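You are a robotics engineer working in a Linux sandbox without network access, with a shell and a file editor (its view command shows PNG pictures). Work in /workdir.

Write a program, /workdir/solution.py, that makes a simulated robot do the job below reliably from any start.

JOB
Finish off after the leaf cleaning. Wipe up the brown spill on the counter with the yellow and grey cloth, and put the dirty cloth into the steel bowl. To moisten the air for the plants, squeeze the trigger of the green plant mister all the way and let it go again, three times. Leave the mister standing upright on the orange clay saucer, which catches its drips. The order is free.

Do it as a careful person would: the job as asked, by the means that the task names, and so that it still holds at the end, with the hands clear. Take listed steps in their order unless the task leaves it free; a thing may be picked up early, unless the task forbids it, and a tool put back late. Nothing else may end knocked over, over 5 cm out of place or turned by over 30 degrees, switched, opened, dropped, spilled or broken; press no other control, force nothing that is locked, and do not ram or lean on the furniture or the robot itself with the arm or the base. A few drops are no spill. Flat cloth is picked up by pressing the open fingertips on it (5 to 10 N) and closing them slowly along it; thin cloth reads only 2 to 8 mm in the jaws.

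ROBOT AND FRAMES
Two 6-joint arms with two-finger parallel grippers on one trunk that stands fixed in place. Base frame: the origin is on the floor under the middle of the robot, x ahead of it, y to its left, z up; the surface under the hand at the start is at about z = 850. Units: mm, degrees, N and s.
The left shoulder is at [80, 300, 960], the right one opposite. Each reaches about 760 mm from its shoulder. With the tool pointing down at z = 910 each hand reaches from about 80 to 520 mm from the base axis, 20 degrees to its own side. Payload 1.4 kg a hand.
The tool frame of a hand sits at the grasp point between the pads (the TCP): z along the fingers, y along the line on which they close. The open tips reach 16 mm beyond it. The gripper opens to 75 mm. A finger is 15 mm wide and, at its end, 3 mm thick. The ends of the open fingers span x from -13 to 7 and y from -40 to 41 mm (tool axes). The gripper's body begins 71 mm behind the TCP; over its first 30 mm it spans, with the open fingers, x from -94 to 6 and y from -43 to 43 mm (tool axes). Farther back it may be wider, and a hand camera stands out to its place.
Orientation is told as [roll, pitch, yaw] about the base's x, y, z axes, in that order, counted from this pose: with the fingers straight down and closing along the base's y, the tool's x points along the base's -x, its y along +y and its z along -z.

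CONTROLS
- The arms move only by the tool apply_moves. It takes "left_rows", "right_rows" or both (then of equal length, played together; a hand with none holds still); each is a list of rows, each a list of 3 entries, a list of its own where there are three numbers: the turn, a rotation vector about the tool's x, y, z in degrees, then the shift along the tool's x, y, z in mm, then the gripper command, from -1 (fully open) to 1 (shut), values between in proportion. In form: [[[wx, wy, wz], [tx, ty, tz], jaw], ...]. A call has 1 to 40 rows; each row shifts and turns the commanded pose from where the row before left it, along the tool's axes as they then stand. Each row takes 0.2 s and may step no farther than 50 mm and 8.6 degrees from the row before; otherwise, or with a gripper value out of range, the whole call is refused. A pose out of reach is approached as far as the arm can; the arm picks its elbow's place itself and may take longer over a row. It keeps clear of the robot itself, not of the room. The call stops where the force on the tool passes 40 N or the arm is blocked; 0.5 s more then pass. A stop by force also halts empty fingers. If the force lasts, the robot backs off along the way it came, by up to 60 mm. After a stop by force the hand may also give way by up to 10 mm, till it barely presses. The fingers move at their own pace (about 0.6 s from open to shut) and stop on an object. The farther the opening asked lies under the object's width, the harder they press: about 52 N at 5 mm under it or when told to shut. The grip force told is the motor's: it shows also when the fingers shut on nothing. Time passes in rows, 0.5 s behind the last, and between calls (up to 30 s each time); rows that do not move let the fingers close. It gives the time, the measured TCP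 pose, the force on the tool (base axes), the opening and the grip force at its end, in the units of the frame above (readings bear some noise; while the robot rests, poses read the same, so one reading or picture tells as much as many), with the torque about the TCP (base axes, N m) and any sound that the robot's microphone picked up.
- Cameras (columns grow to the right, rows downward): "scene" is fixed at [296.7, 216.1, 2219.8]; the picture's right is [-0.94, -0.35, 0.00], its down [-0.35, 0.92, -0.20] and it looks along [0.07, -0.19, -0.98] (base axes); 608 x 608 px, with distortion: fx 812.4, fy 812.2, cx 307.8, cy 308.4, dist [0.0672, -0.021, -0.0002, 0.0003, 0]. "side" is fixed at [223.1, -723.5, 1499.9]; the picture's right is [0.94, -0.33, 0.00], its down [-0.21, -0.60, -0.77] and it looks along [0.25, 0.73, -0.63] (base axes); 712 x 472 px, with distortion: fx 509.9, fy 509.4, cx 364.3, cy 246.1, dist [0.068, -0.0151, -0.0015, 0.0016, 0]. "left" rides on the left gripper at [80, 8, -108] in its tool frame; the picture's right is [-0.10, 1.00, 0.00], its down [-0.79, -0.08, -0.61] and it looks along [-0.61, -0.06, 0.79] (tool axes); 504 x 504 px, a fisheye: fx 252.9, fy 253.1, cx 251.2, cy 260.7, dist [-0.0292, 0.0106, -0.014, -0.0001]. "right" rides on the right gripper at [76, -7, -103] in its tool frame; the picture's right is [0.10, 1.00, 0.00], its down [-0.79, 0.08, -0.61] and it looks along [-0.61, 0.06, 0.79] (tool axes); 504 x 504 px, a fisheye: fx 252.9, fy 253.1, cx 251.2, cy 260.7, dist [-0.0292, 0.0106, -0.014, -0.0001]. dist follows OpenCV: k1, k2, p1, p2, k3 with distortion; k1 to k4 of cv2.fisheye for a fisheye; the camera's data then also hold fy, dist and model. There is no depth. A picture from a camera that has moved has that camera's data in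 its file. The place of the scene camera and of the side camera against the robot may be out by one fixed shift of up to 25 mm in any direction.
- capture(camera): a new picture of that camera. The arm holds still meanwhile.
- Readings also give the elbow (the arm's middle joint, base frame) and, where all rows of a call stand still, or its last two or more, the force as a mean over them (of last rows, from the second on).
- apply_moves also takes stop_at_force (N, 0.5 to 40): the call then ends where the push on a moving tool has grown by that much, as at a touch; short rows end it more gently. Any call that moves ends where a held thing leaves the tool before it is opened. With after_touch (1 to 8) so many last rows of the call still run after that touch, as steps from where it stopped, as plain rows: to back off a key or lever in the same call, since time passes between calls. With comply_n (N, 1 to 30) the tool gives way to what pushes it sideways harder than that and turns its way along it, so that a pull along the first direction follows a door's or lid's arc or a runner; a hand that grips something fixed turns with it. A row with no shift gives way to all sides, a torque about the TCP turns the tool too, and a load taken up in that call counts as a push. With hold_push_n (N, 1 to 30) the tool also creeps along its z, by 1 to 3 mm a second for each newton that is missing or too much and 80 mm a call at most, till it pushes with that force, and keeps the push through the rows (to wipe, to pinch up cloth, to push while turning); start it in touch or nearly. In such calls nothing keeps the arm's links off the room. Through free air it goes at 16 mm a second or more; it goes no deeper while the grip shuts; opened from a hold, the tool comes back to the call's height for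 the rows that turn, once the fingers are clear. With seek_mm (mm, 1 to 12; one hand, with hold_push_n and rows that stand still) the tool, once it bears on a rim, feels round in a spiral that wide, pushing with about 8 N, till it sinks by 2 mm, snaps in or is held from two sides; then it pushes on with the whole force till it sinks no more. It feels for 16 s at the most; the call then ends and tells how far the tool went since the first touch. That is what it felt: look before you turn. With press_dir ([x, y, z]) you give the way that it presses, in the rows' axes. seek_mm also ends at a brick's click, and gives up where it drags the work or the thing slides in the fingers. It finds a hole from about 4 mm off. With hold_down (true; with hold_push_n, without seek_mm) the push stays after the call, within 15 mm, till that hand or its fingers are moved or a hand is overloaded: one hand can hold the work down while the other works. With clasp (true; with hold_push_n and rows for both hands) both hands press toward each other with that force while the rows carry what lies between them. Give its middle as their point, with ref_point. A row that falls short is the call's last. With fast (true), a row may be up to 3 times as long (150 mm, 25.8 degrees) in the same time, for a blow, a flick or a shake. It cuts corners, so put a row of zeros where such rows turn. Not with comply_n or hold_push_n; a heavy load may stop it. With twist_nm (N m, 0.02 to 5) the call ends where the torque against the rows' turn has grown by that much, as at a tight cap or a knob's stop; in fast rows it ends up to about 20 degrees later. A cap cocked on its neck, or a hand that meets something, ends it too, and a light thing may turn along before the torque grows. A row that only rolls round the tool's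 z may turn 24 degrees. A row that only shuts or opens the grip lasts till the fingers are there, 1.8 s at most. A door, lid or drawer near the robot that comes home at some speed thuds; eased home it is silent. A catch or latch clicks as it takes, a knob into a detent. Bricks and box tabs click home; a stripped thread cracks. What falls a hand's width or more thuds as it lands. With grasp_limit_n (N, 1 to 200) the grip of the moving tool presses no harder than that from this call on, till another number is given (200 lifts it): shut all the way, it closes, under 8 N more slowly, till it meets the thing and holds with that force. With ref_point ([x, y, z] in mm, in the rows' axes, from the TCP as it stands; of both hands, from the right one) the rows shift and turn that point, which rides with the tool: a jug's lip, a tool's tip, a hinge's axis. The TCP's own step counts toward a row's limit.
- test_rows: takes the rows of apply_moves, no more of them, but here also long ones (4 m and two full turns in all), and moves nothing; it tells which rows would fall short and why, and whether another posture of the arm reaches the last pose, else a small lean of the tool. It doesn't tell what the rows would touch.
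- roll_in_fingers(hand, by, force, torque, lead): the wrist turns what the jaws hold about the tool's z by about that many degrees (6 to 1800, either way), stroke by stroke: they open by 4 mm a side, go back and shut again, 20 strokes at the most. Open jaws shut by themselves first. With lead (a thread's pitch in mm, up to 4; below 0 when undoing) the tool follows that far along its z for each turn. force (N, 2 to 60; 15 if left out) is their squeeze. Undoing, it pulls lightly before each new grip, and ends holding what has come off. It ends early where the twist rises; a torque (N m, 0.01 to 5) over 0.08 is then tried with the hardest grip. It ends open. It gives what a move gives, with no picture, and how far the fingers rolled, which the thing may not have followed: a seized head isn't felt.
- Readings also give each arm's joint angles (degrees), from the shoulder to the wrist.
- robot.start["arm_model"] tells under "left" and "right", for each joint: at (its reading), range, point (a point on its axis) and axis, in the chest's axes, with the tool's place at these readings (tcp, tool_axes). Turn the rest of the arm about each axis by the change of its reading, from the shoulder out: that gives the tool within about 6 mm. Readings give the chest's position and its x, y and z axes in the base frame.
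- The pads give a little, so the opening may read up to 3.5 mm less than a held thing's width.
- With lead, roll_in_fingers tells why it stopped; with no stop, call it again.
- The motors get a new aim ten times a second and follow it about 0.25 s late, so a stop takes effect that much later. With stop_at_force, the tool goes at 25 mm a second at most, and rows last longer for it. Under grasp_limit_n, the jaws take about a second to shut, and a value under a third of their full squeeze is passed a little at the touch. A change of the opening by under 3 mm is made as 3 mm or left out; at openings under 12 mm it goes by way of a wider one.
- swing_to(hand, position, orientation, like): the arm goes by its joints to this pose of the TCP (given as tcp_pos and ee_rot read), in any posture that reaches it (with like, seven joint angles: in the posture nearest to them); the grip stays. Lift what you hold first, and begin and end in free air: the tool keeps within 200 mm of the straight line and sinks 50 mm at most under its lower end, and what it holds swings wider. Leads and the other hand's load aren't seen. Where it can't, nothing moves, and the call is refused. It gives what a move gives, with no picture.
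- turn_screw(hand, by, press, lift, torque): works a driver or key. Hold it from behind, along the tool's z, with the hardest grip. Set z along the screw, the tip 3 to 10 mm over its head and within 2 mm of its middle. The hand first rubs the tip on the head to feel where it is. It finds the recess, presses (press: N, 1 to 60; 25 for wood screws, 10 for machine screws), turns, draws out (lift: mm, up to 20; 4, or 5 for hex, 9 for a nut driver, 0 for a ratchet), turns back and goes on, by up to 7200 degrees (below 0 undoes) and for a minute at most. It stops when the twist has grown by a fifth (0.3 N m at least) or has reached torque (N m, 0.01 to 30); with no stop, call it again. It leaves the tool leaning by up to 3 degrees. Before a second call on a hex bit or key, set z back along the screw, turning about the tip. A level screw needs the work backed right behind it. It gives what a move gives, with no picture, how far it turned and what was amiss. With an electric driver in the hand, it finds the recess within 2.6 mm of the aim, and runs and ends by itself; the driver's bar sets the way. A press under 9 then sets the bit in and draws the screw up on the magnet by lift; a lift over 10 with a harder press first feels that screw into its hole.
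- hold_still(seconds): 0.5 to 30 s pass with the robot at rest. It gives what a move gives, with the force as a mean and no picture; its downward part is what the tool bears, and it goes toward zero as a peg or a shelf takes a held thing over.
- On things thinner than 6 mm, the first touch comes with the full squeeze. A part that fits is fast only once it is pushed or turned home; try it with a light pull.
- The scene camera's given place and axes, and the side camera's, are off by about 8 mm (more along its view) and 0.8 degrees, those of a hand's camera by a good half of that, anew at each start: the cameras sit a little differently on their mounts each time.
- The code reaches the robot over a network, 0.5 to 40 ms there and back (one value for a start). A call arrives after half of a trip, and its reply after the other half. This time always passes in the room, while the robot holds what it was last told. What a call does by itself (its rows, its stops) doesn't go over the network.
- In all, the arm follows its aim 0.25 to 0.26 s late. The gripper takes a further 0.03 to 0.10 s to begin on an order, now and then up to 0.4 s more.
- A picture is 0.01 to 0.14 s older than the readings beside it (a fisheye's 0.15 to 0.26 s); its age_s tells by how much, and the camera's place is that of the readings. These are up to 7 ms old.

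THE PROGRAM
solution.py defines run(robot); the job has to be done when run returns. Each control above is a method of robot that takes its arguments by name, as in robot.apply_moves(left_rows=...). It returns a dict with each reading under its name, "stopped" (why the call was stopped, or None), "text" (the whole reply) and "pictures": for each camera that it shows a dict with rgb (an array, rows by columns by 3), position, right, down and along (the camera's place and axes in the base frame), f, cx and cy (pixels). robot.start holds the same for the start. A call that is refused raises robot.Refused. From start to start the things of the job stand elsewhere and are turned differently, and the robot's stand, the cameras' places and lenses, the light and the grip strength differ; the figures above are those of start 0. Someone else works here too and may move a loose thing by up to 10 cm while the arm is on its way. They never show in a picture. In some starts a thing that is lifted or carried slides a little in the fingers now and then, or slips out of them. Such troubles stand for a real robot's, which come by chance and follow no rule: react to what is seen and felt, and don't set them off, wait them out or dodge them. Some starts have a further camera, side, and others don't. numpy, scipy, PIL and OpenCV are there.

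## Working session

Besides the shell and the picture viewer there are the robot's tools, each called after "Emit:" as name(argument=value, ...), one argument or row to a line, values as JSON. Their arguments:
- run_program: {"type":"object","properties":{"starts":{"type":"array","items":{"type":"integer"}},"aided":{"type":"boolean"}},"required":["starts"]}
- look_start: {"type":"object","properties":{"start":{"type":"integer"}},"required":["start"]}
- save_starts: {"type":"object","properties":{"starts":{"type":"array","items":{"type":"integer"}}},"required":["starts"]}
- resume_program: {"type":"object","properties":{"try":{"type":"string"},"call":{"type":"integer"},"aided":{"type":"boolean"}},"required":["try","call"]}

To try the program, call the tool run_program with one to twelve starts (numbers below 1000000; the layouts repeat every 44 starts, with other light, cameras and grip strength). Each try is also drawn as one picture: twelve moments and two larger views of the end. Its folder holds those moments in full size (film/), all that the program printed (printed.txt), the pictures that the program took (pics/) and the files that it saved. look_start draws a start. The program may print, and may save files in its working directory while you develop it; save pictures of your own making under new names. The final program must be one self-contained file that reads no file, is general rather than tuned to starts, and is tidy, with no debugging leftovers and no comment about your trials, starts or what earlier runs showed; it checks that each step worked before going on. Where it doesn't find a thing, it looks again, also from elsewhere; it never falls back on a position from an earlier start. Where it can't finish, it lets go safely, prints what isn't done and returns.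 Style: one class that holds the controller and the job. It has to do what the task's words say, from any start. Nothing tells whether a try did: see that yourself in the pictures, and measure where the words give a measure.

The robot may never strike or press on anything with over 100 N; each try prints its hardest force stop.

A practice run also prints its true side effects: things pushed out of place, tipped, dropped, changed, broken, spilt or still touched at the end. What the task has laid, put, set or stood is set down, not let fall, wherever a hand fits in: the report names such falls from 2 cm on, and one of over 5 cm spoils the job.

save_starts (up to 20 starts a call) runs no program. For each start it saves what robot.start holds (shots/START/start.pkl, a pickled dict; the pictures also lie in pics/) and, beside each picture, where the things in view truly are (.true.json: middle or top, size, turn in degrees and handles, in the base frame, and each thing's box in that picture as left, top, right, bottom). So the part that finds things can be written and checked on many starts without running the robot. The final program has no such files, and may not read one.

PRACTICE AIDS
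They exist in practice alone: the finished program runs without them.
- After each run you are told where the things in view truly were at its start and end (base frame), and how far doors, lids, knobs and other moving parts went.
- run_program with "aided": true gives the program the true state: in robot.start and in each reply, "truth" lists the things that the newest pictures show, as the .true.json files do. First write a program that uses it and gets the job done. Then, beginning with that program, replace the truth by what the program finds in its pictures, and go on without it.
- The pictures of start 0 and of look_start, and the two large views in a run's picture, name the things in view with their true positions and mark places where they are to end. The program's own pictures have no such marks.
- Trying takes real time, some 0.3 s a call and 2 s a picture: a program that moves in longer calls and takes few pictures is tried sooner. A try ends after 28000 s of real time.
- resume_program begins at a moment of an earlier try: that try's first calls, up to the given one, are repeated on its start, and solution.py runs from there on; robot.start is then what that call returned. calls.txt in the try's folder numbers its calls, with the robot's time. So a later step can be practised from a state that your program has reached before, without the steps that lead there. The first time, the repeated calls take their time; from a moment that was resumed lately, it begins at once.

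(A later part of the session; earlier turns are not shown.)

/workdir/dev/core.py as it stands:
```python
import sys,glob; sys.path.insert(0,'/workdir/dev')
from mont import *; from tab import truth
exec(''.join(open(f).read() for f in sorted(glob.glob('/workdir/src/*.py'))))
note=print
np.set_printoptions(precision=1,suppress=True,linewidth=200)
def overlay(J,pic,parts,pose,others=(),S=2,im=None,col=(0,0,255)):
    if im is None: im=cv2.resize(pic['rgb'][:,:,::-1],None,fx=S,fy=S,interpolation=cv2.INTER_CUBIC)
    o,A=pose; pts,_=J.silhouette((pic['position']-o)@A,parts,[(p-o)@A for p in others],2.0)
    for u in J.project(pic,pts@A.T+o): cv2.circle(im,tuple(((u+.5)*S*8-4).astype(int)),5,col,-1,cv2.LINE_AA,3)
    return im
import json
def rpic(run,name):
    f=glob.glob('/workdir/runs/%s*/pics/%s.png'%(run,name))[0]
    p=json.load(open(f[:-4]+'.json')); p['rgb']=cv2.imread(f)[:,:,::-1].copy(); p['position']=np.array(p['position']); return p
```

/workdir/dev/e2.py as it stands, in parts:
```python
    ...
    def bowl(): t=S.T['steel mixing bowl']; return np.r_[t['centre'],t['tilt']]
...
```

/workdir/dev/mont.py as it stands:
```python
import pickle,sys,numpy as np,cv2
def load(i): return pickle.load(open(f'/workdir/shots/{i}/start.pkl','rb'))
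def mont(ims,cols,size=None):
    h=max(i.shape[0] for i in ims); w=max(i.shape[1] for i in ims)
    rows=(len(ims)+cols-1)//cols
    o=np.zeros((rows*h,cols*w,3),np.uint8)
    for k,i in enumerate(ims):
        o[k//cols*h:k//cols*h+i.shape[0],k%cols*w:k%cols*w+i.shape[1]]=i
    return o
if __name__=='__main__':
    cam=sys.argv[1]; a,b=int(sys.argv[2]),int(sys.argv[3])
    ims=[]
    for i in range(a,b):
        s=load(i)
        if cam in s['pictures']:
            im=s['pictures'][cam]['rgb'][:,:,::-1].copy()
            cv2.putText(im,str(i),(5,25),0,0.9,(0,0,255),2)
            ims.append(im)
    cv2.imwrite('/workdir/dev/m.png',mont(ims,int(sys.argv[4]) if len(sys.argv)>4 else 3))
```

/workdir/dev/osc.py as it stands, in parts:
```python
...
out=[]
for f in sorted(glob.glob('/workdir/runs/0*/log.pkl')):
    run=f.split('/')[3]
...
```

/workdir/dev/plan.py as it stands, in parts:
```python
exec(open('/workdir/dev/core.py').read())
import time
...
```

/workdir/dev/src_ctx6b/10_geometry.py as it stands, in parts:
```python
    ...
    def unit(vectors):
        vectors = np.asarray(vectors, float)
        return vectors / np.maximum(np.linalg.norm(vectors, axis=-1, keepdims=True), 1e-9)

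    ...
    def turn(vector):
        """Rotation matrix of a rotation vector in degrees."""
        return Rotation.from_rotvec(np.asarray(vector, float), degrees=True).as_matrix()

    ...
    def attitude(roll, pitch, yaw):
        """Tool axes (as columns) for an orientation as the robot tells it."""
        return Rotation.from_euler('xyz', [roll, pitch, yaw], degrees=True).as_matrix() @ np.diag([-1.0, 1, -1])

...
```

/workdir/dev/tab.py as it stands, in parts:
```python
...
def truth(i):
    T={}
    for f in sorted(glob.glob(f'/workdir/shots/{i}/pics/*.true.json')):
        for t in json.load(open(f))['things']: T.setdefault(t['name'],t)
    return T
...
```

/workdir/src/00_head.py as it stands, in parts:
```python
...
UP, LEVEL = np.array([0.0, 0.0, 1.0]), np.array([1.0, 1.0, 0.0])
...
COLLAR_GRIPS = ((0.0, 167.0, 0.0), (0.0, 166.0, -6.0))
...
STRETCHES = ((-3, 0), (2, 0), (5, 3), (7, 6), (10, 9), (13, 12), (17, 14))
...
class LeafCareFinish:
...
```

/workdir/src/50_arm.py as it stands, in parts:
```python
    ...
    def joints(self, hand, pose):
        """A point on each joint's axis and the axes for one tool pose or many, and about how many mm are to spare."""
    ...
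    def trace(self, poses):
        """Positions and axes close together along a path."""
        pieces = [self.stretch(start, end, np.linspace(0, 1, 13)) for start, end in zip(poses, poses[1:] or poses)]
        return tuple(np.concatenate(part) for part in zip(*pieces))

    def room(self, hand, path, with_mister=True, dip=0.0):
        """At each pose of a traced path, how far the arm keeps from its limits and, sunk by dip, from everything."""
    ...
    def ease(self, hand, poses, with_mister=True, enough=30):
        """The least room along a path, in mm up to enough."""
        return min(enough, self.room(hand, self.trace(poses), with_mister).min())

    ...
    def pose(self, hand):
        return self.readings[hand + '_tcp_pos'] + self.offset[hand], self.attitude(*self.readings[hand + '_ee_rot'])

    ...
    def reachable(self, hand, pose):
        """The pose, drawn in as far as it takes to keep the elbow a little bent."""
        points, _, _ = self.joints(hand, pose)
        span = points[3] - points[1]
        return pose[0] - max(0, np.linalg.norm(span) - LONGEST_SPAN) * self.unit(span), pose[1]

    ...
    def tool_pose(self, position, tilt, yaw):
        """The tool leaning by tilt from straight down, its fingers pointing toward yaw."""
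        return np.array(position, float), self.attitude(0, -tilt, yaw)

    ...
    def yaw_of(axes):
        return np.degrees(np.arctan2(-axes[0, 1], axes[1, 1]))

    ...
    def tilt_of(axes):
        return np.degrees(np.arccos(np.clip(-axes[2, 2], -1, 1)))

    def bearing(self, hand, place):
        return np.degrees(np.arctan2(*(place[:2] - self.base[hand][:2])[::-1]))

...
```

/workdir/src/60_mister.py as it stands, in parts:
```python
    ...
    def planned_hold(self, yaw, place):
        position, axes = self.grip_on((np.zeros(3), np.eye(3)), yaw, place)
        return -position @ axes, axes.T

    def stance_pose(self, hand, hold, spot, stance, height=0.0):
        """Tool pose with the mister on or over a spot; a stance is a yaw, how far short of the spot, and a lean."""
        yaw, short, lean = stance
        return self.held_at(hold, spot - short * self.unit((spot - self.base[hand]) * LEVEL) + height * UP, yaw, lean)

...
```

View /workdir/dev/m.png

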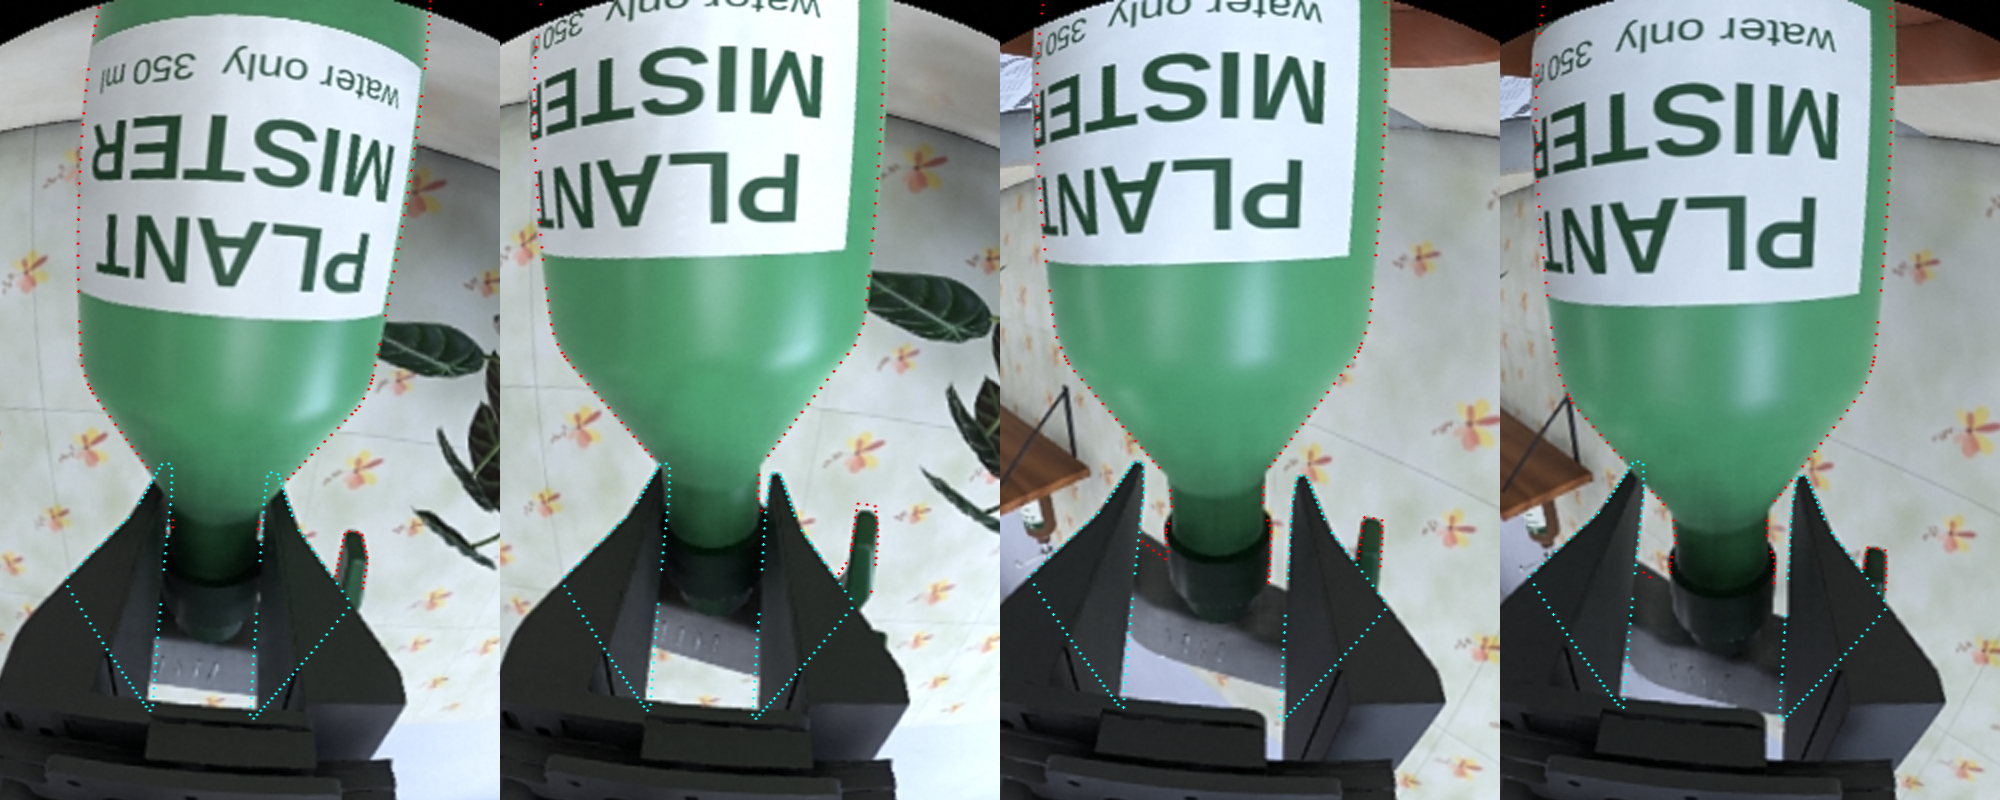

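```bash
cd /workdir && grep -v shifts runs/025_start173/notes.txt | cut -c1-190 | awk '/lift_mister right/{p=1} p' | head -48; python dev/lg.py 025_start173 186 198; echo; grep -v shifts runs/025_start217/notes.txt | cut -c1-190 | awk '/lift_mister right/{p=1} p' | head -18;  python dev/lg.py 025_start217 138 150
```

```text
#162 lift_mister right -> True
#164 fit 30 r 1.00 foot [690.4  50.9 910.9] rot [-1.1  2.8  5.2] edge [ -0.1   0.1 164.5] op 28.2 true [668.0, 36.0, 988.0] yaw -85.0 tilt 1 trig -0.0
   head 0.80 [-3.5 -5.7  0. ]
   stances [(-19, array([29., 17., 14.]))]
#165 carry_way right -> ((28.8 17 14) ([ 693.    16.3 1090.5]/[-10.2  95.5   6.9] [ 748.7  -67.9 1115.8]/[-11.7  92.9   9. ] [ 792.8 -177.5 1115.9]/[-17.2  84.7  17.1] [ 808.4 -189.4 1044.2]
#175 fit 31 r 1.00 foot [ 837.2 -175.9  925.9] rot [  1.5 -13.4  31.6] edge [ -0.2  -0.3 164.5] op 28.2 true [788.0, -191.0, 1005.0] yaw -59.0 tilt 17 trig -0.0
   head 0.85 [-8.7  5.2  0. ]
   over [19. 17. 14.] -41 [-9.9 -1.1 23.5] 10 lag 44
#181 fit 32 r 1.00 foot [ 835.  -175.9  906.4] rot [  0.8 -11.4  21.7] edge [ -0.2  -0.4 164.6] op 28.2 true [801.0, -197.0, 988.0] yaw -69.0 tilt 15 trig -0.0
   head 0.82 [10.5 -6.3  0. ]
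   over [29. 17. 14.] -21 [ 7.6 -1.3  5. ] 8 lag 53
#186 fit 33 r 1.00 foot [ 829.7 -176.1  886.7] rot [ 2.6 -8.7 31.4] edge [ -0.1  -0.4 164.5] op 28.2 true [784.0, -190.0, 966.0] yaw -58.0 tilt 12 trig -0.0
   head 0.84 [-9.9  3.8  0. ]
   over [19. 17. 14.] -41 [ -7.1  -1.4 -13.6] 7 lag 67
   too high by [-0.9 -2.1 -4.7]
#195 fit 34 r 0.86 foot [ 833.4 -174.6  851.4] rot [ 0.6  3.3 22. ] edge [  3.5  40.5 167.9] op 46.2 true [824.0, -186.0, 939.0] yaw -74.0 tilt 0 trig -0.0
#196 let_go_mister right -> None
#198 on_saucer -> True
#198 attempt -> None
#199 plan_wipe left -> (30.0 35 -90 [512.5 150.  870. ])
   cloth by hand [-7.9 -6.8  0. ] 5114 26.363362512073575 35 -82.55006809596426
   pressed [-2.9  0.5 -1. ] [526.4 213.  871.8] -7.0 29.08021112706496
   pinched 8.2 [ 0.4 -0.1 -0.9]
#209 pinch_cloth left -> [526.4 213.  871.8]/[ 99.4 113.2 -31.3]
#211 plan_wipe left -> (30.0 35 -90 [512.5 150.  870. ])
#213 plan_wipe left -> (30.0 35 -90 [512.5 150.  870. ])
#215 plan_wipe left -> (30.0 35 -90 [512.5 150.  870. ])
#218 spill_left -> (0.0 0.0)
#218 hand_over_place left -> [438.3 101.2 850. ]
#224 attempt -> None
#225 cloth_in_bowl -> False
   cloth by hand [-23.6  -0.7   0. ] 4140 23.78527595343315 35 86.82032561155862
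   pressed [-1.3 -0.9 -0.4] [432.  113.1 877.6] -6.893153617386341 44.91840507435787
   pinched 9.4 [-2.1  0.9 -1. ]
#238 pinch_cloth right -> [432.  113.1 877.6]/[-103.9  109.9   32.8]
#241 bowl_way right -> (39.3 ([ 497. -219. 1160.]/[ -8.7 109.7   6.1] [ 497. -219. 1050.]/[-10.9 137.6   4.2] [ 497. -219.  980.]/[-13.  164.5   1.7] [ 497. -219.  895.]/[  14.2 -179.4   -0.
#243 bowl_way right -> (39.3 ([ 497.5 -216.8 1160. ]/[ -8.9 109.7   6.3] [ 497.5 -216.8 1050. ]/[-11.2 137.6   4.3] [ 497.5 -216.8  980. ]/[-13.4 164.5   1.8] [ 497.5 -216.8  895. ]/[  14.6 
#250 cloth_in_bowl -> True
#250 attempt -> None
#250 attempt -> None
#251 on_saucer -> True
#251 attempt -> None
186 capture {'camera': 'right'} ([784.0, -190.0, 966.0], 12)
187 capture {'camera': 'scene'} ([784.0, -190.0, 966.0], 12)
188 r 3 sum [32.2  1.5  3.2] pos [809.5, -195.2, 1033.3] [-167.6, -81.8, -173.6] F [-7.4, 0.3, -0.4] op 28.2 elb [323.9, -276.7, 1058.9]
189 r 1 sum [6.9 0.2 0.4] pos [813.4, -194.2, 1013.0] [-168.7, -83.5, -172.5] F [-18.7, -3.1, -3.0] op 28.2 elb [327.9, -277.0, 1047.0]
190 r 9 sum [60.4  2.1 -9.3] pos [812.4, -196.0, 990.5] [-169.9, -86.0, -171.6] F [-12.3, -1.3, -0.2] op 28.2 elb [328.9, -277.0, 1046.0]
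191 r 1 sum [-3.4 -1.9 -1.5] pos [812.0, -196.4, 990.6] [-169.4, -86.0, -172.1] F [-3.1, -0.2, -0.2] op 28.2 elb [328.1, -277.0, 1047.0]
192 r 1 sum [0. 0. 0.] pos [812.4, -196.5, 990.4] [-169.4, -86.0, -172.1] F [-6.0, -0.3, 0.2] op 28.3 elb [329.0, -276.9, 1046.2]
193 r 6 sum [0. 0. 0.] pos [812.3, -196.4, 990.6] [-169.4, -86.0, -172.1] F [-4.8, 0.2, -0.7] op 46.2 elb [329.0, -276.9, 1046.2]
194 hold_still {'seconds': 0.5} ([824.0, -186.0, 939.0], 0)
195 capture {'camera': 'right'} ([824.0, -186.0, 939.0], 0)
196 r 10 sum [-96.   -2.4 -46.7] pos [764.5, -211.7, 1062.0] [-168.4, -87.4, -173.3] F [-0.8, 0.4, -3.5] op 46.2 elb [281.9, -285.1, 1129.9]
197 r 23 sum [ 195.2 -290.2 -404.4] pos [259.4, -465.8, 1066.1] [-0.3, -50.1, -40.2] F [1.2, 1.0, -1.4] op 46.2 elb [-44.8, -213.8, 1173.0]
198 capture {'camera': 'scene'} ([824.0, -186.0, 939.0], 0)

#122 lift_mister right -> True
#124 fit 25 r 1.00 foot [695.7  51.1 901. ] rot [-2.   2.3  5.6] edge [  0.    0.9 168.7] op 28.4 true [674.0, 41.0, 978.0] yaw -82.0 tilt 1 trig -0.0
   head 0.81 [-6.  -8.7  0. ]
   stances [(-21, array([29., 17., 14.])), (-27, array([19., 13., 12.]))]
#125 carry_way right -> ((28.8 17 14) ([ 697.9   34.5 1054.1]/[-4.7 90.1  2.4] [ 766.6  -37.9 1056.6]/[-4.  81.4  2.1] [ 807.2 -133.  1061.8]/[-6.3 78.8  5.4] [ 803.7 -196.5 1048.5]/[-19.9  
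#133 fit 26 r 1.00 foot [ 830.3 -186.4  906.8] rot [  0.9 -11.1  35.8] edge [ -0.    0.4 168.6] op 28.4 true [794.0, -193.0, 988.0] yaw -52.0 tilt 14 trig -0.0
   head 0.83 [-2.   7.7  0. ]
   over [29. 17. 14.] -21 [-1.1  7.2  5.7] 7 lag 48
#138 fit 27 r 1.00 foot [ 828.  -185.9  903.1] rot [  0.8 -11.   36.3] edge [ -0.1   0.8 168.5] op 28.4 true [793.0, -198.0, 985.0] yaw -51.0 tilt 14 trig -0.0
   head 0.80 [-1.9  0.5  0. ]
   over [29. 17. 14.] -22 [-3.3  0.5  2. ] 3 lag 44
   too high by [-0.   0.8 -3.7]
#147 fit 28 r 0.32 foot [ 806.2 -184.8  843.9] rot [ 3.4  2.7 37.9] edge [  6.4  16.6 181.1] op 45.8 true [814.0, -191.0, 939.0] yaw -50.0 tilt 0 trig -0.0
#148 let_go_mister right -> None
#150 on_saucer -> True
#150 attempt -> None
#151 plan_wipe left -> (20.0 35 -90 [511.2 146.2 870. ])
   cloth by hand [-12.1  -5.2   0. ] 5099 26.317747106189152 35 -82.71699194690217
138 capture {'camera': 'right'} ([793.0, -198.0, 985.0], 14)
139 capture {'camera': 'scene'} ([793.0, -198.0, 985.0], 14)
140 r 2 sum [22.1  0.3 -4. ] pos [808.4, -204.5, 1024.3] [-176.5, -77.5, -154.6] F [-2.3, 0.3, -0.4] op 28.4 elb [334.2, -293.9, 1030.0]
141 r 2 sum [14.1  0.1 -2.4] pos [810.2, -204.0, 1019.3] [-177.8, -78.0, -153.4] F [-5.5, -0.2, -1.0] op 28.4 elb [336.1, -294.1, 1025.0]
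142 r 8 sum [ 53.1   1.7 -11.1] pos [810.3, -203.9, 995.3] [178.2, -79.7, -149.2] F [5.8, 1.0, 0.2] op 28.4 elb [337.0, -293.8, 1020.0]
143 r 1 sum [-4.1  1.1  1.4] pos [810.8, -203.7, 995.3] [177.7, -79.8, -148.6] F [2.1, 0.3, 0.8] op 28.4 elb [336.9, -294.0, 1018.0]
144 r 1 sum [0. 0. 0.] pos [810.5, -203.5, 995.2] [177.7, -79.8, -148.6] F [0.4, -0.9, -0.9] op 28.4 elb [336.9, -294.0, 1019.0]
145 r 6 sum [0. 0. 0.] pos [810.8, -203.3, 994.7] [177.4, -79.8, -148.4] F [1.2, -0.1, 0.6] op 45.8 elb [336.9, -294.0, 1018.1]
146 hold_still {'seconds': 0.5} ([814.0, -191.0, 939.0], 0)
147 capture {'camera': 'right'} ([814.0, -191.0, 939.0], 0)
148 r 10 sum [-99.8   0.5 -35.6] pos [766.5, -227.8, 1069.5] [175.1, -81.0, -146.3] F [-7.2, 0.9, -2.6] op 45.8 elb [294.9, -304.1, 1112.8]
149 r 25 sum [ 210.3 -223.9 -424.8] pos [260.1, -468.7, 1067.3] [0.1, -50.2, -40.4] F [2.3, 1.5, -0.9] op 45.8 elb [-42.0, -214.0, 1174.9]
150 capture {'camera': 'scene'} ([814.0, -191.0, 939.0], 0)
```

```bash
cd /workdir && cat > dev/vert.py <<'EOF'
exec(open('/workdir/dev/core.py').read())
import pickle,re
class R: pass
rows=[]
for f in sorted(glob.glob('/workdir/runs/0*/log.pkl')):
    run=f.split('/')[3]
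    if int(run[:3])<int(sys.argv[1]) or run[:3] in('020','021'): continue
    r=R(); r.start=load(int(run.split('start')[1])%44); J=LeafCareFinish(r); L=pickle.load(open(f,'rb'))
    N=open(f.replace('log.pkl','notes.txt')).read().split('\n'); fits=[]; a=None
    for l in N:
        m=re.match(r'#(\d+) fit \d+ (.) (\S+) foot \[(.*?)\] rot \[(.*?)\].*tilt (\d+)',l)
        if m:
            n=int(m[1]); h={'l':LEFT,'r':RIGHT}[m[2]]; rr=L[n-2][2]
            pose=(np.array(rr[h+'_tcp_pos']),J.attitude(*rr[h+'_ee_rot']))
            fits.append((h,pose,J.turn(np.array(m[5].split(),float))[:,2],int(m[6]),float(m[3])))
        elif ' lift_mister' in l: a=fits[-1]
        elif ' let_go_mister' in l and a is not None:
            b=fits[-1]
            if b[3]<=1 and b[4]>0.8 and a[3]<=1:
                h=a[0]
                def basis(p): ax=J.joints(h,p)[1]; return np.array([ax[1],p[1][:,2]]).T
                e1,e2=(np.degrees(np.cross(UP,x[2])) for x in (a,b))
                dy=J.yaw_of(b[1][1])-J.yaw_of(a[1][1]); db=J.bearing(h,J.joints(h,b[1])[0][4])-J.bearing(h,J.joints(h,a[1])[0][4])
                c=np.linalg.solve(basis(a[1])[:2],e1[:2]); p3=basis(b[1])@c
                out=[(e2-p)[:2] for p in (e1,J.turn(dy*UP)@e1,p3)]
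                print(run,h[0],'dy %.0f db %.0f'%(dy,db),e1[:2],e2[:2],*out); rows.append([np.linalg.norm(o) for o in out])
            a=None
print(np.sqrt(np.mean(np.square(rows),0)),np.max(rows,0))
EOF
OMP_NUM_THREADS=1 python dev/vert.py 17
```

```text
017_start20 r dy 42 db -43 [ 2.4 -2.6] [ 0.8 -3. ] [-1.5 -0.4] [-2.7 -2.7] [ 0.9 -0.3]
017_start34 r dy 5 db -20 [ 4.1 -4.1] [ 3.3 -5.4] [-0.8 -1.3] [-1.2 -1.6] [ 0.8 -0.3]
017_start35 l dy -3 db -5 [-0.2 -3.7] [-0.3 -3.6] [-0.1  0.1] [0.1 0.1] [0.2 0. ]
017_start35 r dy 29 db -37 [1.1 2.2] [2.1 2.8] [1.  0.7] [2.2 0.4] [ 0.1 -0.9]
017_start38 r dy -18 db -19 [4.4 0.2] [ 4.2 -1.7] [-0.2 -1.8] [-0.  -0.5] [ 0.  -0.4]
018_start33 r dy 37 db -41 [ 7.4 -2.9] [ 4.8 -1.3] [-2.6  1.5] [-2.8 -3.5] [ 1.  -0.6]
018_start36 r dy 0 db 0 [ 1.4 -0.9] [ 1.4 -1.5] [-0.  -0.6] [-0.  -0.6] [-0.  -0.6]
018_start36 r dy 48 db -36 [ 1.3 -1.4] [ 2. -0.] [0.7 1.4] [0.1 0. ] [1.8 1.9]
018_start41 l dy -5 db -3 [0.9 0.8] [1.3 0.4] [ 0.4 -0.4] [ 0.4 -0.3] [ 0.4 -0.4]
018_start41 r dy 27 db -41 [-1.4  3. ] [1.  2.7] [ 2.5 -0.3] [3.7 0.7] [ 0.1 -1.2]
018_start42 l dy -3 db -6 [0.3 0. ] [ 0.5 -0.5] [ 0.2 -0.5] [ 0.2 -0.5] [ 0.2 -0.5]
018_start42 r dy 31 db -36 [ 4.  -1.8] [ 2.8 -2.9] [-1.2 -1. ] [-1.6 -3.4] [ 0.4 -1.7]
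019_start0 l dy -42 db -3 [1.3 1.8] [ 0.8 -0.7] [-0.5 -2.5] [-1.3 -1.1] [-0.5 -2.2]
019_start18 r dy 8 db -22 [-2.2  0.2] [-2.  -1.1] [ 0.2 -1.3] [ 0.2 -1. ] [-0.1 -1.1]
019_start27 r dy 9 db -26 [-2.4  2. ] [-1.   1.6] [ 1.4 -0.4] [ 1.6 -0. ] [ 0.4 -0.6]
019_start36 l dy 2 db -2 [ 2.  -3.6] [ 1.1 -4.4] [-0.9 -0.8] [-1.  -0.9] [-0.8 -1. ]
019_start36 r dy 41 db -38 [ 1.4 -1.4] [ 2.  -0.1] [0.6 1.3] [ 0.1 -0. ] [1.8 1.7]
019_start37 r dy 42 db -41 [ 4.3 -0.9] [3. 0.] [-1.3  1. ] [-0.8 -2.2] [ 0.6 -1.3]
019_start41 l dy -3 db -1 [0.9 1. ] [1.3 0.9] [ 0.4 -0.1] [ 0.4 -0.1] [ 0.4 -0.1]
019_start41 r dy 28 db -33 [-1.4  3. ] [1.1 2.9] [ 2.5 -0. ] [3.7 1. ] [ 0.6 -1. ]
019_start9 r dy 11 db -24 [ 0.9 -1.8] [ 0.4 -3.6] [-0.5 -1.8] [-0.8 -2. ] [ 0.3 -1.3]
022_start46 r dy -2 db -22 [-0.5  0.3] [-0.4 -0.5] [ 0.1 -0.8] [ 0.1 -0.8] [-0.  -0.9]
022_start47 r dy 21 db -40 [2.  0.4] [2.9 0.4] [ 0.9 -0.1] [ 1.1 -0.7] [ 0.7 -0.9]
022_start48 r dy -16 db -20 [1.5 0. ] [ 0.3 -0.9] [-1.2 -0.9] [-1.2 -0.5] [-1.2 -0.5]
022_start49 r dy -27 db -19 [-2.5  1.5] [-2.5  1.8] [-0.   0.3] [-0.9 -0.6] [-0.7 -0.6]
022_start50 r dy -12 db -22 [-0.4  1.1] [0.1 0.8] [ 0.5 -0.3] [ 0.3 -0.3] [ 0.1 -0.4]
022_start51 r dy -13 db -23 [-0.9  0.5] [-0.5  0.4] [ 0.4 -0.1] [ 0.3 -0.3] [ 0.2 -0.4]
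022_start52 r dy 6 db -33 [ 1.2 -1.3] [ 0.6 -2.6] [-0.6 -1.3] [-0.8 -1.4] [ 0.2 -0.9]
022_start54 r dy -11 db -23 [ 3.7 -2.6] [ 2.6 -4.3] [-1.1 -1.7] [-0.5 -1. ] [ 0.1 -0.8]
023_start55 r dy 2 db -17 [ 4.  -0.8] [ 3.7 -1.9] [-0.3 -1. ] [-0.3 -1.2] [-0.1 -1. ]
023_start56 r dy -2 db -17 [-2.  -5.4] [-3.3 -6.2] [-1.3 -0.8] [-1.1 -0.9] [ 0.1 -0.6]
023_start57 r dy -28 db -12 [ 3.8 -1.9] [ 2.3 -3.9] [-1.4 -2. ] [-0.1 -0.4] [-0.8 -0.6]
023_start58 r dy -30 db -12 [-0.2 -1.8] [-0.9 -1.5] [-0.7  0.3] [ 0.2 -0. ] [-0.5 -0.2]
023_start59 r dy 4 db -24 [-1.9 -2. ] [-3.  -3.6] [-1.2 -1.6] [-1.3 -1.5] [-0.2 -1.1]
023_start60 r dy 16 db -23 [ 3.9 -0.5] [ 3.8 -0.7] [-0.1 -0.2] [-0.1 -1.4] [ 0.2 -1.1]
023_start61 r dy 3 db -25 [1.7 0.4] [ 2.2 -0.4] [ 0.5 -0.8] [ 0.5 -0.9] [ 0.3 -1. ]
023_start63 r dy -0 db -24 [1.9 1.3] [2.  0.5] [ 0.1 -0.8] [ 0.1 -0.8] [-0.5 -1.1]
024_start152 r dy 38 db -42 [ 2.5 -2.8] [ 1.2 -3.3] [-1.3 -0.5] [-2.5 -2.6] [ 1.2 -0.4]
024_start165 r dy 24 db -38 [ 6.8 -2.3] [ 4.8 -2.6] [-2.  -0.2] [-2.3 -3.2] [ 0.6 -1.4]
024_start166 l dy -40 db 4 [-3.  -1.5] [-3.8 -0. ] [-0.8  1.5] [-0.6 -0.8] [-1.2 -0.1]
024_start167 l dy -5 db -3 [ 0.1 -1.8] [-0.1 -3. ] [-0.2 -1.2] [-0.1 -1.2] [-0.1 -1.2]
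024_start167 r dy 21 db -35 [0.5 2.3] [1.5 2.5] [1.1 0.2] [1.9 0.2] [-0.2 -1.1]
024_start168 r dy 30 db -32 [ 1.5 -2.4] [ 2.2 -1. ] [0.7 1.4] [-0.3  0.3] [2.1 2.4]
024_start170 r dy -18 db -19 [ 4.9 -0.7] [ 4.1 -2.5] [-0.8 -1.9] [-0.3 -0.4] [-0.3 -0.3]
024_start173 l dy -0 db -2 [0.7 0.6] [1.  0.3] [ 0.3 -0.3] [ 0.3 -0.3] [ 0.3 -0.3]
024_start173 r dy 26 db -34 [-2.   3.3] [0.2 3.6] [2.2 0.3] [3.5 1.5] [ 0.  -0.6]
024_start174 l dy -3 db -5 [0.2 0.8] [0.3 0.6] [ 0.1 -0.2] [ 0.1 -0.2] [ 0.  -0.2]
024_start174 r dy 31 db -32 [ 3.6 -2.7] [ 3.  -2.7] [-0.6  0.1] [-1.5 -2.2] [1.4 0. ]
025_start173 l dy -7 db 1 [0.9 0.5] [1.  0.1] [ 0.1 -0.4] [ 0.1 -0.2] [ 0.1 -0.3]
025_start173 r dy 16 db -31 [-1.8  3. ] [-0.   3.3] [1.8 0.3] [2.6 0.9] [-0.  -0.5]
025_start217 l dy -1 db -1 [0.6 0.4] [ 0.7 -0.1] [ 0.1 -0.5] [ 0.1 -0.5] [ 0.1 -0.5]
025_start253 r dy 23 db -37 [ 6.2 -2.5] [ 4.5 -2. ] [-1.6  0.5] [-2.1 -2.1] [ 0.9 -0.2]
025_start256 r dy 37 db -36 [ 1.  -0.3] [ 1.6 -0. ] [0.6 0.2] [ 0.6 -0.4] [ 1.  -0.1]
025_start65 r dy -14 db -19 [-2.8  1.9] [-2.2  2.4] [0.6 0.5] [ 0.1 -0.1] [-0.1 -0.2]
025_start66 r dy 22 db -39 [-1.6  1.1] [-1.4 -0.1] [ 0.2 -1.2] [ 0.5 -0.5] [-0.7 -1.2]
025_start68 r dy 22 db -32 [-4.   0.1] [-2.9 -1.6] [ 1.1 -1.7] [ 0.9 -0.2] [ 0.3 -0.5]
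[1.5 1.9 1.2] [3.  4.5 3.2]
```

```bash
cd /workdir && cat > dev/out.py <<'EOF'
exec(open('/workdir/dev/core.py').read())
class R: pass
note=lambda *a:None
for i in map(int,sys.argv[2:]):
    s=load(i); r=R(); r.start=s; J=LeafCareFinish(r); T=truth(i); h=RIGHT
    c=lambda n:np.r_[T[n]['centre'][:2],850.]+[float(sys.argv[1]),0,0]
    J.bowl,J.saucer=c('steel mixing bowl'),c('plant saucer'); spot=J.saucer+8*UP
    for pl in COLLAR_GRIPS[:1]:
        hold=J.planned_hold(-90,pl); res=[]
        for yaw in np.arange(-40,70,5):
            for st in STRETCHES+((20,10),(20,14),(20,18)):
                down=J.stance_pose(h,hold,spot,(yaw,*st),0); over=J.stance_pose(h,hold,spot,(yaw,*st),25)
                rd=J.room(h,J.trace([down]),False)[0]; ro=J.room(h,J.trace([over]),False)[0]
                res.append((min(rd,ro),yaw,st,rd,ro,J.joints(h,down)[2],J.joints(h,over)[2]))
        res.sort(reverse=True); print(i,J.bowl[:2],J.saucer[:2])
        for m,yaw,st,rd,ro,sp,so in res[:6]:
            down=J.stance_pose(h,hold,spot,(yaw,*st),0); lead=160*np.sin(np.radians(st[1])); ahead=J.unit(down[1][:,2]*LEVEL); side=np.cross(UP,ahead)
            foot=down[0]+down[1]@hold[0]; foot[2]=858; J.mister=(foot,J.turn((yaw+90)*UP))
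            p2=(down[0]-max(0,42-lead)*ahead+22*UP,down[1]); out=[]
            for back,aside,tilt,dy,rise in itertools.product((0,10,30),(-60,-30,0,30),(-20,0,20),(-20,0,20),(60,100)):
                p3=J.reachable(h,J.tool_pose(p2[0]-back*ahead+aside*side+rise*UP,J.tilt_of(down[1])+tilt,yaw+dy))
                J2=J.room(h,J.trace([p2,p3]),True); out.append((round(J2.min()),round(J2[-1]),back,aside,tilt,dy,rise))
            print('  ',yaw,st,'down %.0f over %.0f spare %.0f %.0f'%(rd,ro,sp,so),'p2 %.0f'%J.ease(h,[down,p2],False),'plain',[o[:2] for o in out if o[2:]==(10,0,0,0,60)],sorted(out,reverse=True)[:3])
EOF
OMP_NUM_THREADS=1 python dev/out.py 8 41 33 36 42 20
```

```text
41 [ 534. -189.] [ 835. -181.]
   5 (7, 6) down 24 over 27 spare 12 8 p2 5 plain [(-4, 6)] [(5, 50, 10, -60, 20, 0, 100), (5, 47, 10, -30, 20, 20, 100), (5, 45, 30, -60, 20, 20, 100)]
   10 (7, 6) down 22 over 28 spare 13 9 p2 8 plain [(-1, 7)] [(8, 50, 10, -30, 20, 0, 100), (8, 50, 10, -60, 20, 0, 100), (8, 47, 30, -60, 20, 0, 100)]
   0 (7, 6) down 24 over 22 spare 10 6 p2 5 plain [(-5, 6)] [(5, 48, 10, -60, 20, 20, 100), (5, 48, 0, -60, 20, 20, 100), (5, 47, 10, -30, 20, 20, 100)]
   15 (7, 6) down 21 over 25 spare 11 7 p2 12 plain [(3, 11)] [(9, 51, 30, -60, 0, 0, 100), (9, 50, 10, -30, 20, 0, 100), (9, 49, 30, -60, 20, 0, 100)]
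   10 (10, 9) down 18 over 22 spare 26 22 p2 6 plain [(0, 6)] [(6, 50, 10, -30, 20, 0, 100), (6, 46, 10, -30, 20, -20, 100), (6, 46, 10, -60, 20, -20, 100)]
   -5 (10, 9) down 18 over 20 spare 18 15 p2 5 plain [(-1, 5)] [(5, 46, 10, 30, 20, 20, 100), (5, 46, 0, -30, 20, 0, 100), (5, 46, 0, -60, 20, 0, 100)]
33 [ 546. -197.] [ 825. -205.]
   15 (5, 3) down 19 over 19 spare 11 6 p2 -9 plain [(-16, 6)] [(-9, 53, 30, -60, 0, 0, 100), (-9, 49, 10, -60, 20, 0, 100), (-9, 45, 30, -60, 20, 0, 100)]
   25 (7, 6) down 19 over 27 spare 14 10 p2 10 plain [(3, 11)] [(9, 51, 30, -60, 20, -20, 100), (9, 49, 30, -60, 20, 0, 100), (9, 46, 30, -30, 0, 0, 100)]
   20 (7, 6) down 19 over 21 spare 20 16 p2 2 plain [(-6, 5)] [(2, 48, 10, -30, 20, 0, 100), (2, 47, 30, -60, 20, 0, 100), (2, 45, 30, -60, 0, 0, 100)]
   10 (5, 3) down 15 over 16 spare 13 8 p2 -15 plain [(-22, 6)] [(-15, 50, 30, -60, 20, 20, 100), (-15, 47, 10, -60, 20, 0, 100), (-15, 46, 10, -30, 20, 20, 100)]
   15 (7, 6) down 12 over 16 spare 23 19 p2 -5 plain [(-14, 2)] [(-5, 48, 10, -60, 20, 0, 100), (-5, 46, 30, -60, 20, 0, 100), (-5, 45, 10, -60, 20, -20, 100)]
   20 (10, 9) down 12 over 16 spare 32 28 p2 3 plain [(-5, 3)] [(4, 56, 30, -60, 0, 0, 100), (4, 46, 30, -60, 20, -20, 100), (4, 46, 10, -60, 20, -20, 100)]
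36 [ 517. -156.] [ 801. -109.]
   25 (5, 3) down 27 over 27 spare 15 10 p2 -2 plain [(-9, 7)] [(-2, 49, 30, -60, 20, 0, 100), (-2, 49, 10, -60, 20, 0, 100), (-2, 47, 30, -30, 20, 20, 100)]
   20 (5, 3) down 22 over 24 spare 18 13 p2 -7 plain [(-15, 6)] [(-7, 54, 30, -60, 20, 20, 100), (-7, 49, 10, -60, 20, 0, 100), (-7, 46, 10, -30, 20, 20, 100)]
   30 (5, 3) down 28 over 22 spare 11 6 p2 5 plain [(-1, 11)] [(5, 56, 30, -60, 20, 0, 100), (5, 49, 10, -30, 20, 0, 100), (5, 47, 30, -60, 20, -20, 100)]
   0 (5, 3) down 22 over 23 spare 12 7 p2 -8 plain [(-16, 6)] [(-8, 44, 0, 30, 20, 0, 100), (-8, 41, 0, 30, 20, 20, 100), (-8, 38, 10, 30, 20, 0, 100)]
   -10 (7, 6) down 21 over 23 spare 10 6 p2 6 plain [(-2, 7)] [(6, 44, 10, 30, 20, 20, 100), (6, 40, 0, 0, 20, 0, 100), (6, 39, 30, 30, 20, 0, 100)]
   30 (7, 6) down 21 over 28 spare 23 19 p2 8 plain [(0, 9)] [(8, 50, 10, -30, 20, 0, 100), (8, 49, 30, -60, 20, -20, 100), (8, 45, 30, -60, 20, 0, 100)]
42 [ 517. -160.] [ 802. -164.]
   15 (2, 0) down 33 over 28 spare 14 9 p2 -6 plain [(-12, 10)] [(-6, 63, 30, -60, 20, 20, 100), (-6, 50, 10, -60, 20, 20, 100), (-6, 49, 30, -30, 0, 20, 100)]
   20 (5, 3) down 28 over 29 spare 26 22 p2 3 plain [(-3, 10)] [(3, 60, 30, -60, 0, 0, 100), (3, 58, 30, -60, 20, 20, 100), (3, 58, 30, -60, 20, 0, 100)]
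   25 (5, 3) down 27 over 35 spare 22 17 p2 12 plain [(6, 16)] [(10, 61, 30, -60, 20, 0, 100), (10, 57, 30, -30, 0, 0, 100), (10, 54, 30, -60, 20, -20, 100)]
   10 (2, 0) down 29 over 27 spare 15 10 p2 -12 plain [(-18, 9)] [(-12, 60, 30, -60, 0, 20, 100), (-12, 53, 30, -60, 20, 20, 100), (-12, 50, 10, -60, 20, 20, 100)]
   5 (2, 0) down 26 over 24 spare 14 9 p2 -16 plain [(-22, 10)] [(-16, 50, 10, -60, 20, 20, 100), (-16, 48, 10, -60, 0, 20, 100), (-16, 45, 0, -60, 20, 20, 100)]
   30 (5, 3) down 24 over 34 spare 16 12 p2 22 plain [(10, 21)] [(10, 62, 30, -60, 20, 0, 100), (10, 58, 30, -30, 20, 0, 100), (10, 55, 30, -60, 20, -20, 100)]
20 [ 529. -265.] [ 780. -268.]
   40 (5, 3) down 23 over 26 spare 18 13 p2 15 plain [(10, 21)] [(10, 55, 30, -60, 20, -20, 100), (10, 52, 30, 0, 0, 0, 100), (10, 44, 10, -60, 20, -20, 100)]
   35 (-3, 0) down 30 over 22 spare 11 6 p2 7 plain [(3, 18)] [(7, 52, 30, -60, 20, -20, 100), (7, 47, 30, -30, 20, 0, 100), (7, 43, 10, -30, 20, 0, 100)]
   35 (2, 0) down 26 over 21 spare 16 11 p2 3 plain [(-1, 16)] [(3, 49, 30, -60, 20, -20, 100), (3, 49, 30, -60, 0, -20, 100), (3, 48, 10, -30, 20, 0, 100)]
   30 (-3, 0) down 23 over 18 spare 20 15 p2 -5 plain [(-9, 12)] [(-5, 60, 30, -60, 20, 0, 100), (-5, 47, 30, -30, 0, 0, 100), (-5, 45, 10, -30, 20, 0, 100)]
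   35 (5, 3) down 21 over 17 spare 28 24 p2 3 plain [(-2, 12)] [(3, 53, 30, -60, 0, -20, 100), (3, 49, 30, -60, 20, -20, 100), (3, 49, 10, -30, 20, 0, 100)]
   -30 (-3, 0) down 21 over 17 spare 11 6 p2 -8 plain [(-12, 11)] [(-8, 42, 10, 30, 20, 0, 100), (-8, 35, 30, 30, 20, 0, 100), (-8, 34, 0, 30, 20, 20, 100)]
```

```bash
cd /workdir && python dev/lg.py 025_start173 155 187 | cut -c1-170; python dev/lg.py 025_start217 118 137 | cut -c1-170
```

```text
155 r 1 sum [5.2 0.4 1.7] pos [698.3, 46.6, 982.0] [-12.3, -80.4, 14.3] F [-8.5, -6.4, -1.6] op 46.0 elb [277.0, -145.0, 1055.0]
156 hold_still {'seconds': 0.5} ([679.0, 45.0, 931.0], 0)
157 capture {'camera': 'right'} ([679.0, 45.0, 931.0], 0)
158 r 8 sum [0. 0. 0.] pos [698.7, 46.4, 983.8] [-12.2, -80.5, 14.1] F [0.6, 1.4, -0.2] op 28.2 elb [276.9, -144.8, 1054.1]
159 hold_still {'seconds': 0.5} ([679.0, 45.0, 931.0], 0)
160 capture {'camera': 'right'} ([679.0, 45.0, 931.0], 0)
161 r 5 sum [-50.1   0.9  -2.3] pos [697.9, 45.4, 988.7] [-9.8, -81.3, 11.6] F [13.8, 8.7, -3.9] op 28.2 elb [276.0, -147.1, 1058.9]
162 r 4 sum [-49.1  -4.3 -11.9] pos [690.4, 40.4, 1023.3] [-14.8, -79.1, 16.6] F [11.8, 7.8, -4.9] op 28.2 elb [275.9, -146.0, 1059.0]
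163 hold_still {'seconds': 0.5} ([668.0, 36.0, 988.0], 1)
164 capture {'camera': 'right'} ([668.0, 36.0, 988.0], 1)
165 capture {'camera': 'scene'} ([668.0, 36.0, 988.0], 1)
166 r 6 sum [-57.2 -62.2   9.2] pos [707.6, -20.5, 1112.0] [-5.0, -88.3, 16.4] F [-15.7, -7.2, -8.9] op 28.2 elb [257.2, -199.9, 1131.0]
167 capture {'camera': 'scene'} ([681.0, -24.0, 997.0], 1)
168 r 6 sum [-26.7 -82.   24.2] pos [748.7, -96.9, 1138.4] [-143.9, -88.5, 158.1] F [9.0, 2.4, 0.7] op 28.2 elb [282.1, -230.9, 1117.1]
169 capture {'camera': 'scene'} ([740.0, -95.0, 1088.0], 11)
170 r 6 sum [  8.7 -96.1   5.2] pos [788.6, -185.6, 1119.8] [-167.7, -84.6, -170.5] F [10.3, 0.8, 0.5] op 28.2 elb [314.0, -277.0, 1081.1]
171 capture {'camera': 'scene'} ([780.0, -182.0, 1102.0], 19)
172 r 5 sum [ 74.9 -13.2  -5.4] pos [803.5, -196.9, 1063.7] [-165.9, -82.0, -165.6] F [-1.1, 0.3, 0.7] op 28.2 elb [329.0, -290.0, 1046.0]
173 capture {'camera': 'scene'} ([789.0, -191.0, 1014.0], 17)
174 hold_still {'seconds': 0.5} ([788.0, -191.0, 1005.0], 17)
175 capture {'camera': 'right'} ([788.0, -191.0, 1005.0], 17)
176 capture {'camera': 'scene'} ([788.0, -191.0, 1005.0], 17)
177 r 2 sum [1.7 0.1 8.4] pos [811.7, -198.3, 1054.3] [-169.0, -82.5, -172.5] F [-16.0, -1.7, -4.2] op 28.2 elb [325.0, -278.0, 1055.0]
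178 r 1 sum [13.   1.9 -0.7] pos [814.8, -197.1, 1046.2] [-169.5, -83.4, -171.9] F [8.4, 0.6, -1.6] op 28.2 elb [329.1, -277.9, 1044.0]
179 r 1 sum [-2.8  0.7 -0.8] pos [813.4, -196.7, 1035.9] [-170.2, -84.5, -171.2] F [-15.8, -1.6, -4.4] op 28.2 elb [327.8, -277.0, 1049.1]
180 hold_still {'seconds': 0.5} ([801.0, -197.0, 988.0], 15)
181 capture {'camera': 'right'} ([801.0, -197.0, 988.0], 15)
182 capture {'camera': 'scene'} ([801.0, -197.0, 988.0], 15)
183 r 2 sum [13.9  1.7 -8.8] pos [805.8, -192.0, 1030.1] [-173.0, -85.3, -158.3] F [13.1, 0.1, -3.6] op 28.2 elb [331.9, -288.1, 1037.9]
184 r 1 sum [-11.8  -1.9  -0.5] pos [807.5, -195.2, 1020.9] [177.9, -86.4, -149.2] F [5.6, 0.9, -3.6] op 28.2 elb [335.1, -289.1, 1028.9]
185 hold_still {'seconds': 0.5} ([784.0, -190.0, 966.0], 12)
186 capture {'camera': 'right'} ([784.0, -190.0, 966.0], 12)
187 capture {'camera': 'scene'} ([784.0, -190.0, 966.0], 12)
118 r 8 sum [0. 0. 0.] pos [702.6, 52.0, 987.8] [-36.2, -87.1, 34.3] F [1.9, 0.8, 0.6] op 28.4 elb [277.9, -137.1, 1039.0]
119 hold_still {'seconds': 0.5} ([682.0, 47.0, 931.0], 0)
120 capture {'camera': 'right'} ([682.0, 47.0, 931.0], 0)
121 r 4 sum [-43.5  -0.2   0.6] pos [703.0, 52.2, 993.3] [-38.4, -87.8, 36.4] F [14.1, 10.2, -2.8] op 28.4 elb [277.2, -137.1, 1038.9]
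122 r 4 sum [-51.2  -3.4  -3.9] pos [698.5, 48.1, 1037.9] [-41.2, -87.7, 39.3] F [4.9, 3.0, -3.8] op 28.4 elb [275.9, -138.0, 1044.9]
123 hold_still {'seconds': 0.5} ([674.0, 41.0, 978.0], 1)
124 capture {'camera': 'right'} ([674.0, 41.0, 978.0], 1)
125 capture {'camera': 'scene'} ([674.0, 41.0, 978.0], 1)
126 r 7 sum [  0.2 -91.3  64.1] pos [767.2, -37.7, 1049.0] [-173.2, -81.4, 177.1] F [-10.5, -4.8, -1.9] op 28.4 elb [302.1, -187.2, 1052.9]
127 capture {'camera': 'scene'} ([755.0, -40.0, 995.0], 11)
128 r 5 sum [  3.1 -81.3  25.2] pos [801.6, -118.2, 1061.1] [-174.0, -78.4, -179.2] F [-7.2, -2.5, -2.2] op 28.4 elb [319.1, -226.1, 1048.0]
129 capture {'camera': 'scene'} ([792.0, -121.0, 1011.0], 15)
130 r 5 sum [ 12.4 -75.8 -20.3] pos [806.8, -195.7, 1039.6] [-178.4, -79.2, -153.0] F [12.2, 1.1, -2.7] op 28.4 elb [332.0, -289.9, 1038.1]
131 capture {'camera': 'scene'} ([795.0, -193.0, 994.0], 14)
132 hold_still {'seconds': 0.5} ([794.0, -193.0, 988.0], 14)
133 capture {'camera': 'right'} ([794.0, -193.0, 988.0], 14)
134 capture {'camera': 'scene'} ([794.0, -193.0, 988.0], 14)
135 r 1 sum [-2.1 -7.5 -1.7] pos [807.7, -200.9, 1042.0] [-178.1, -78.7, -152.9] F [17.2, 1.2, -4.0] op 28.4 elb [333.1, -293.1, 1034.9]
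136 r 1 sum [ 8.8 -2.5 -3. ] pos [807.0, -204.2, 1037.8] [-177.9, -78.7, -153.2] F [-8.5, 0.1, -3.6] op 28.4 elb [332.0, -293.9, 1037.9]
137 hold_still {'seconds': 0.5} ([793.0, -198.0, 985.0], 14)
```

```bash
cd /workdir && OMP_NUM_THREADS=1 python dev/out.py 27 41; cat dev/ident.py | head -40
```

```text
41 [ 553. -189.] [ 854. -181.]
   15 (20, 10) down 12 over 15 spare 18 15 p2 2 plain [(-3, 3)] [(2, 48, 30, -60, 0, 0, 100), (2, 44, 30, -60, 20, -20, 100), (2, 44, 10, -30, 20, 0, 100)]
   20 (20, 10) down 12 over 20 spare 15 12 p2 8 plain [(3, 7)] [(8, 48, 30, -60, 20, -20, 100), (8, 43, 10, 0, 20, 0, 100), (8, 41, 10, -30, 20, -20, 100)]
   10 (13, 12) down 12 over 12 spare 19 16 p2 3 plain [(2, 5)] [(3, 45, 30, -60, 20, -20, 100), (3, 42, 30, -60, 0, 0, 100), (3, 41, 10, 30, 20, 0, 100)]
   15 (13, 12) down 11 over 17 spare 17 14 p2 8 plain [(6, 9)] [(8, 50, 30, -60, 20, -20, 100), (8, 43, 30, -60, 0, 0, 100), (8, 41, 30, -60, 0, -20, 100)]
   -5 (13, 12) down 10 over 11 spare 11 8 p2 2 plain [(1, 4)] [(2, 46, 10, -30, 20, 20, 100), (2, 45, 10, -60, 20, 0, 100), (2, 43, 10, -60, 0, 20, 100)]
   15 (17, 14) down 10 over 9 spare 26 24 p2 6 plain [(5, 7)] [(6, 47, 30, -60, 0, 0, 100), (6, 44, 30, -60, 20, -20, 100), (6, 41, 10, 30, 20, 0, 100)]
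import pickle,sys,glob,numpy as np
sys.path.insert(0,'/workdir/dev'); from kin import *
np.set_printoptions(precision=1,suppress=True,linewidth=200)
d=glob.glob('/workdir/runs/'+sys.argv[1]+'*')[0]; s=pickle.load(open('/workdir/shots/%d/start.pkl'%(int(d.split('start')[1])%44),'rb'))
h=sys.argv[2]; A=Arm(s,h); last=None
for tag,r,cmd in pickle.load(open(d+'/log.pkl','rb')):
    if tag in sys.argv[3].split(','):
        q=np.array(r[h+'_joint angles'])[J]; qc,e=A.ik(*cmd[h],q); p=np.array(r[h+'_tcp_pos'])
        if tag[0]=='s' and len(tag)==2:
            if tag!=last: print('\n',tag,end=' ')
            a=int(tag[1]); print('%.0f:%.1f'%(cmd[h][0][a],(p-cmd[h][0])[a]),end=' ')
        else: print('\n'+tag,'%.0f %.1f'%(cmd[h][0][2],p[2]),q-qc,r[h+'_wrist_force'][2],end='')
        last=tag
```

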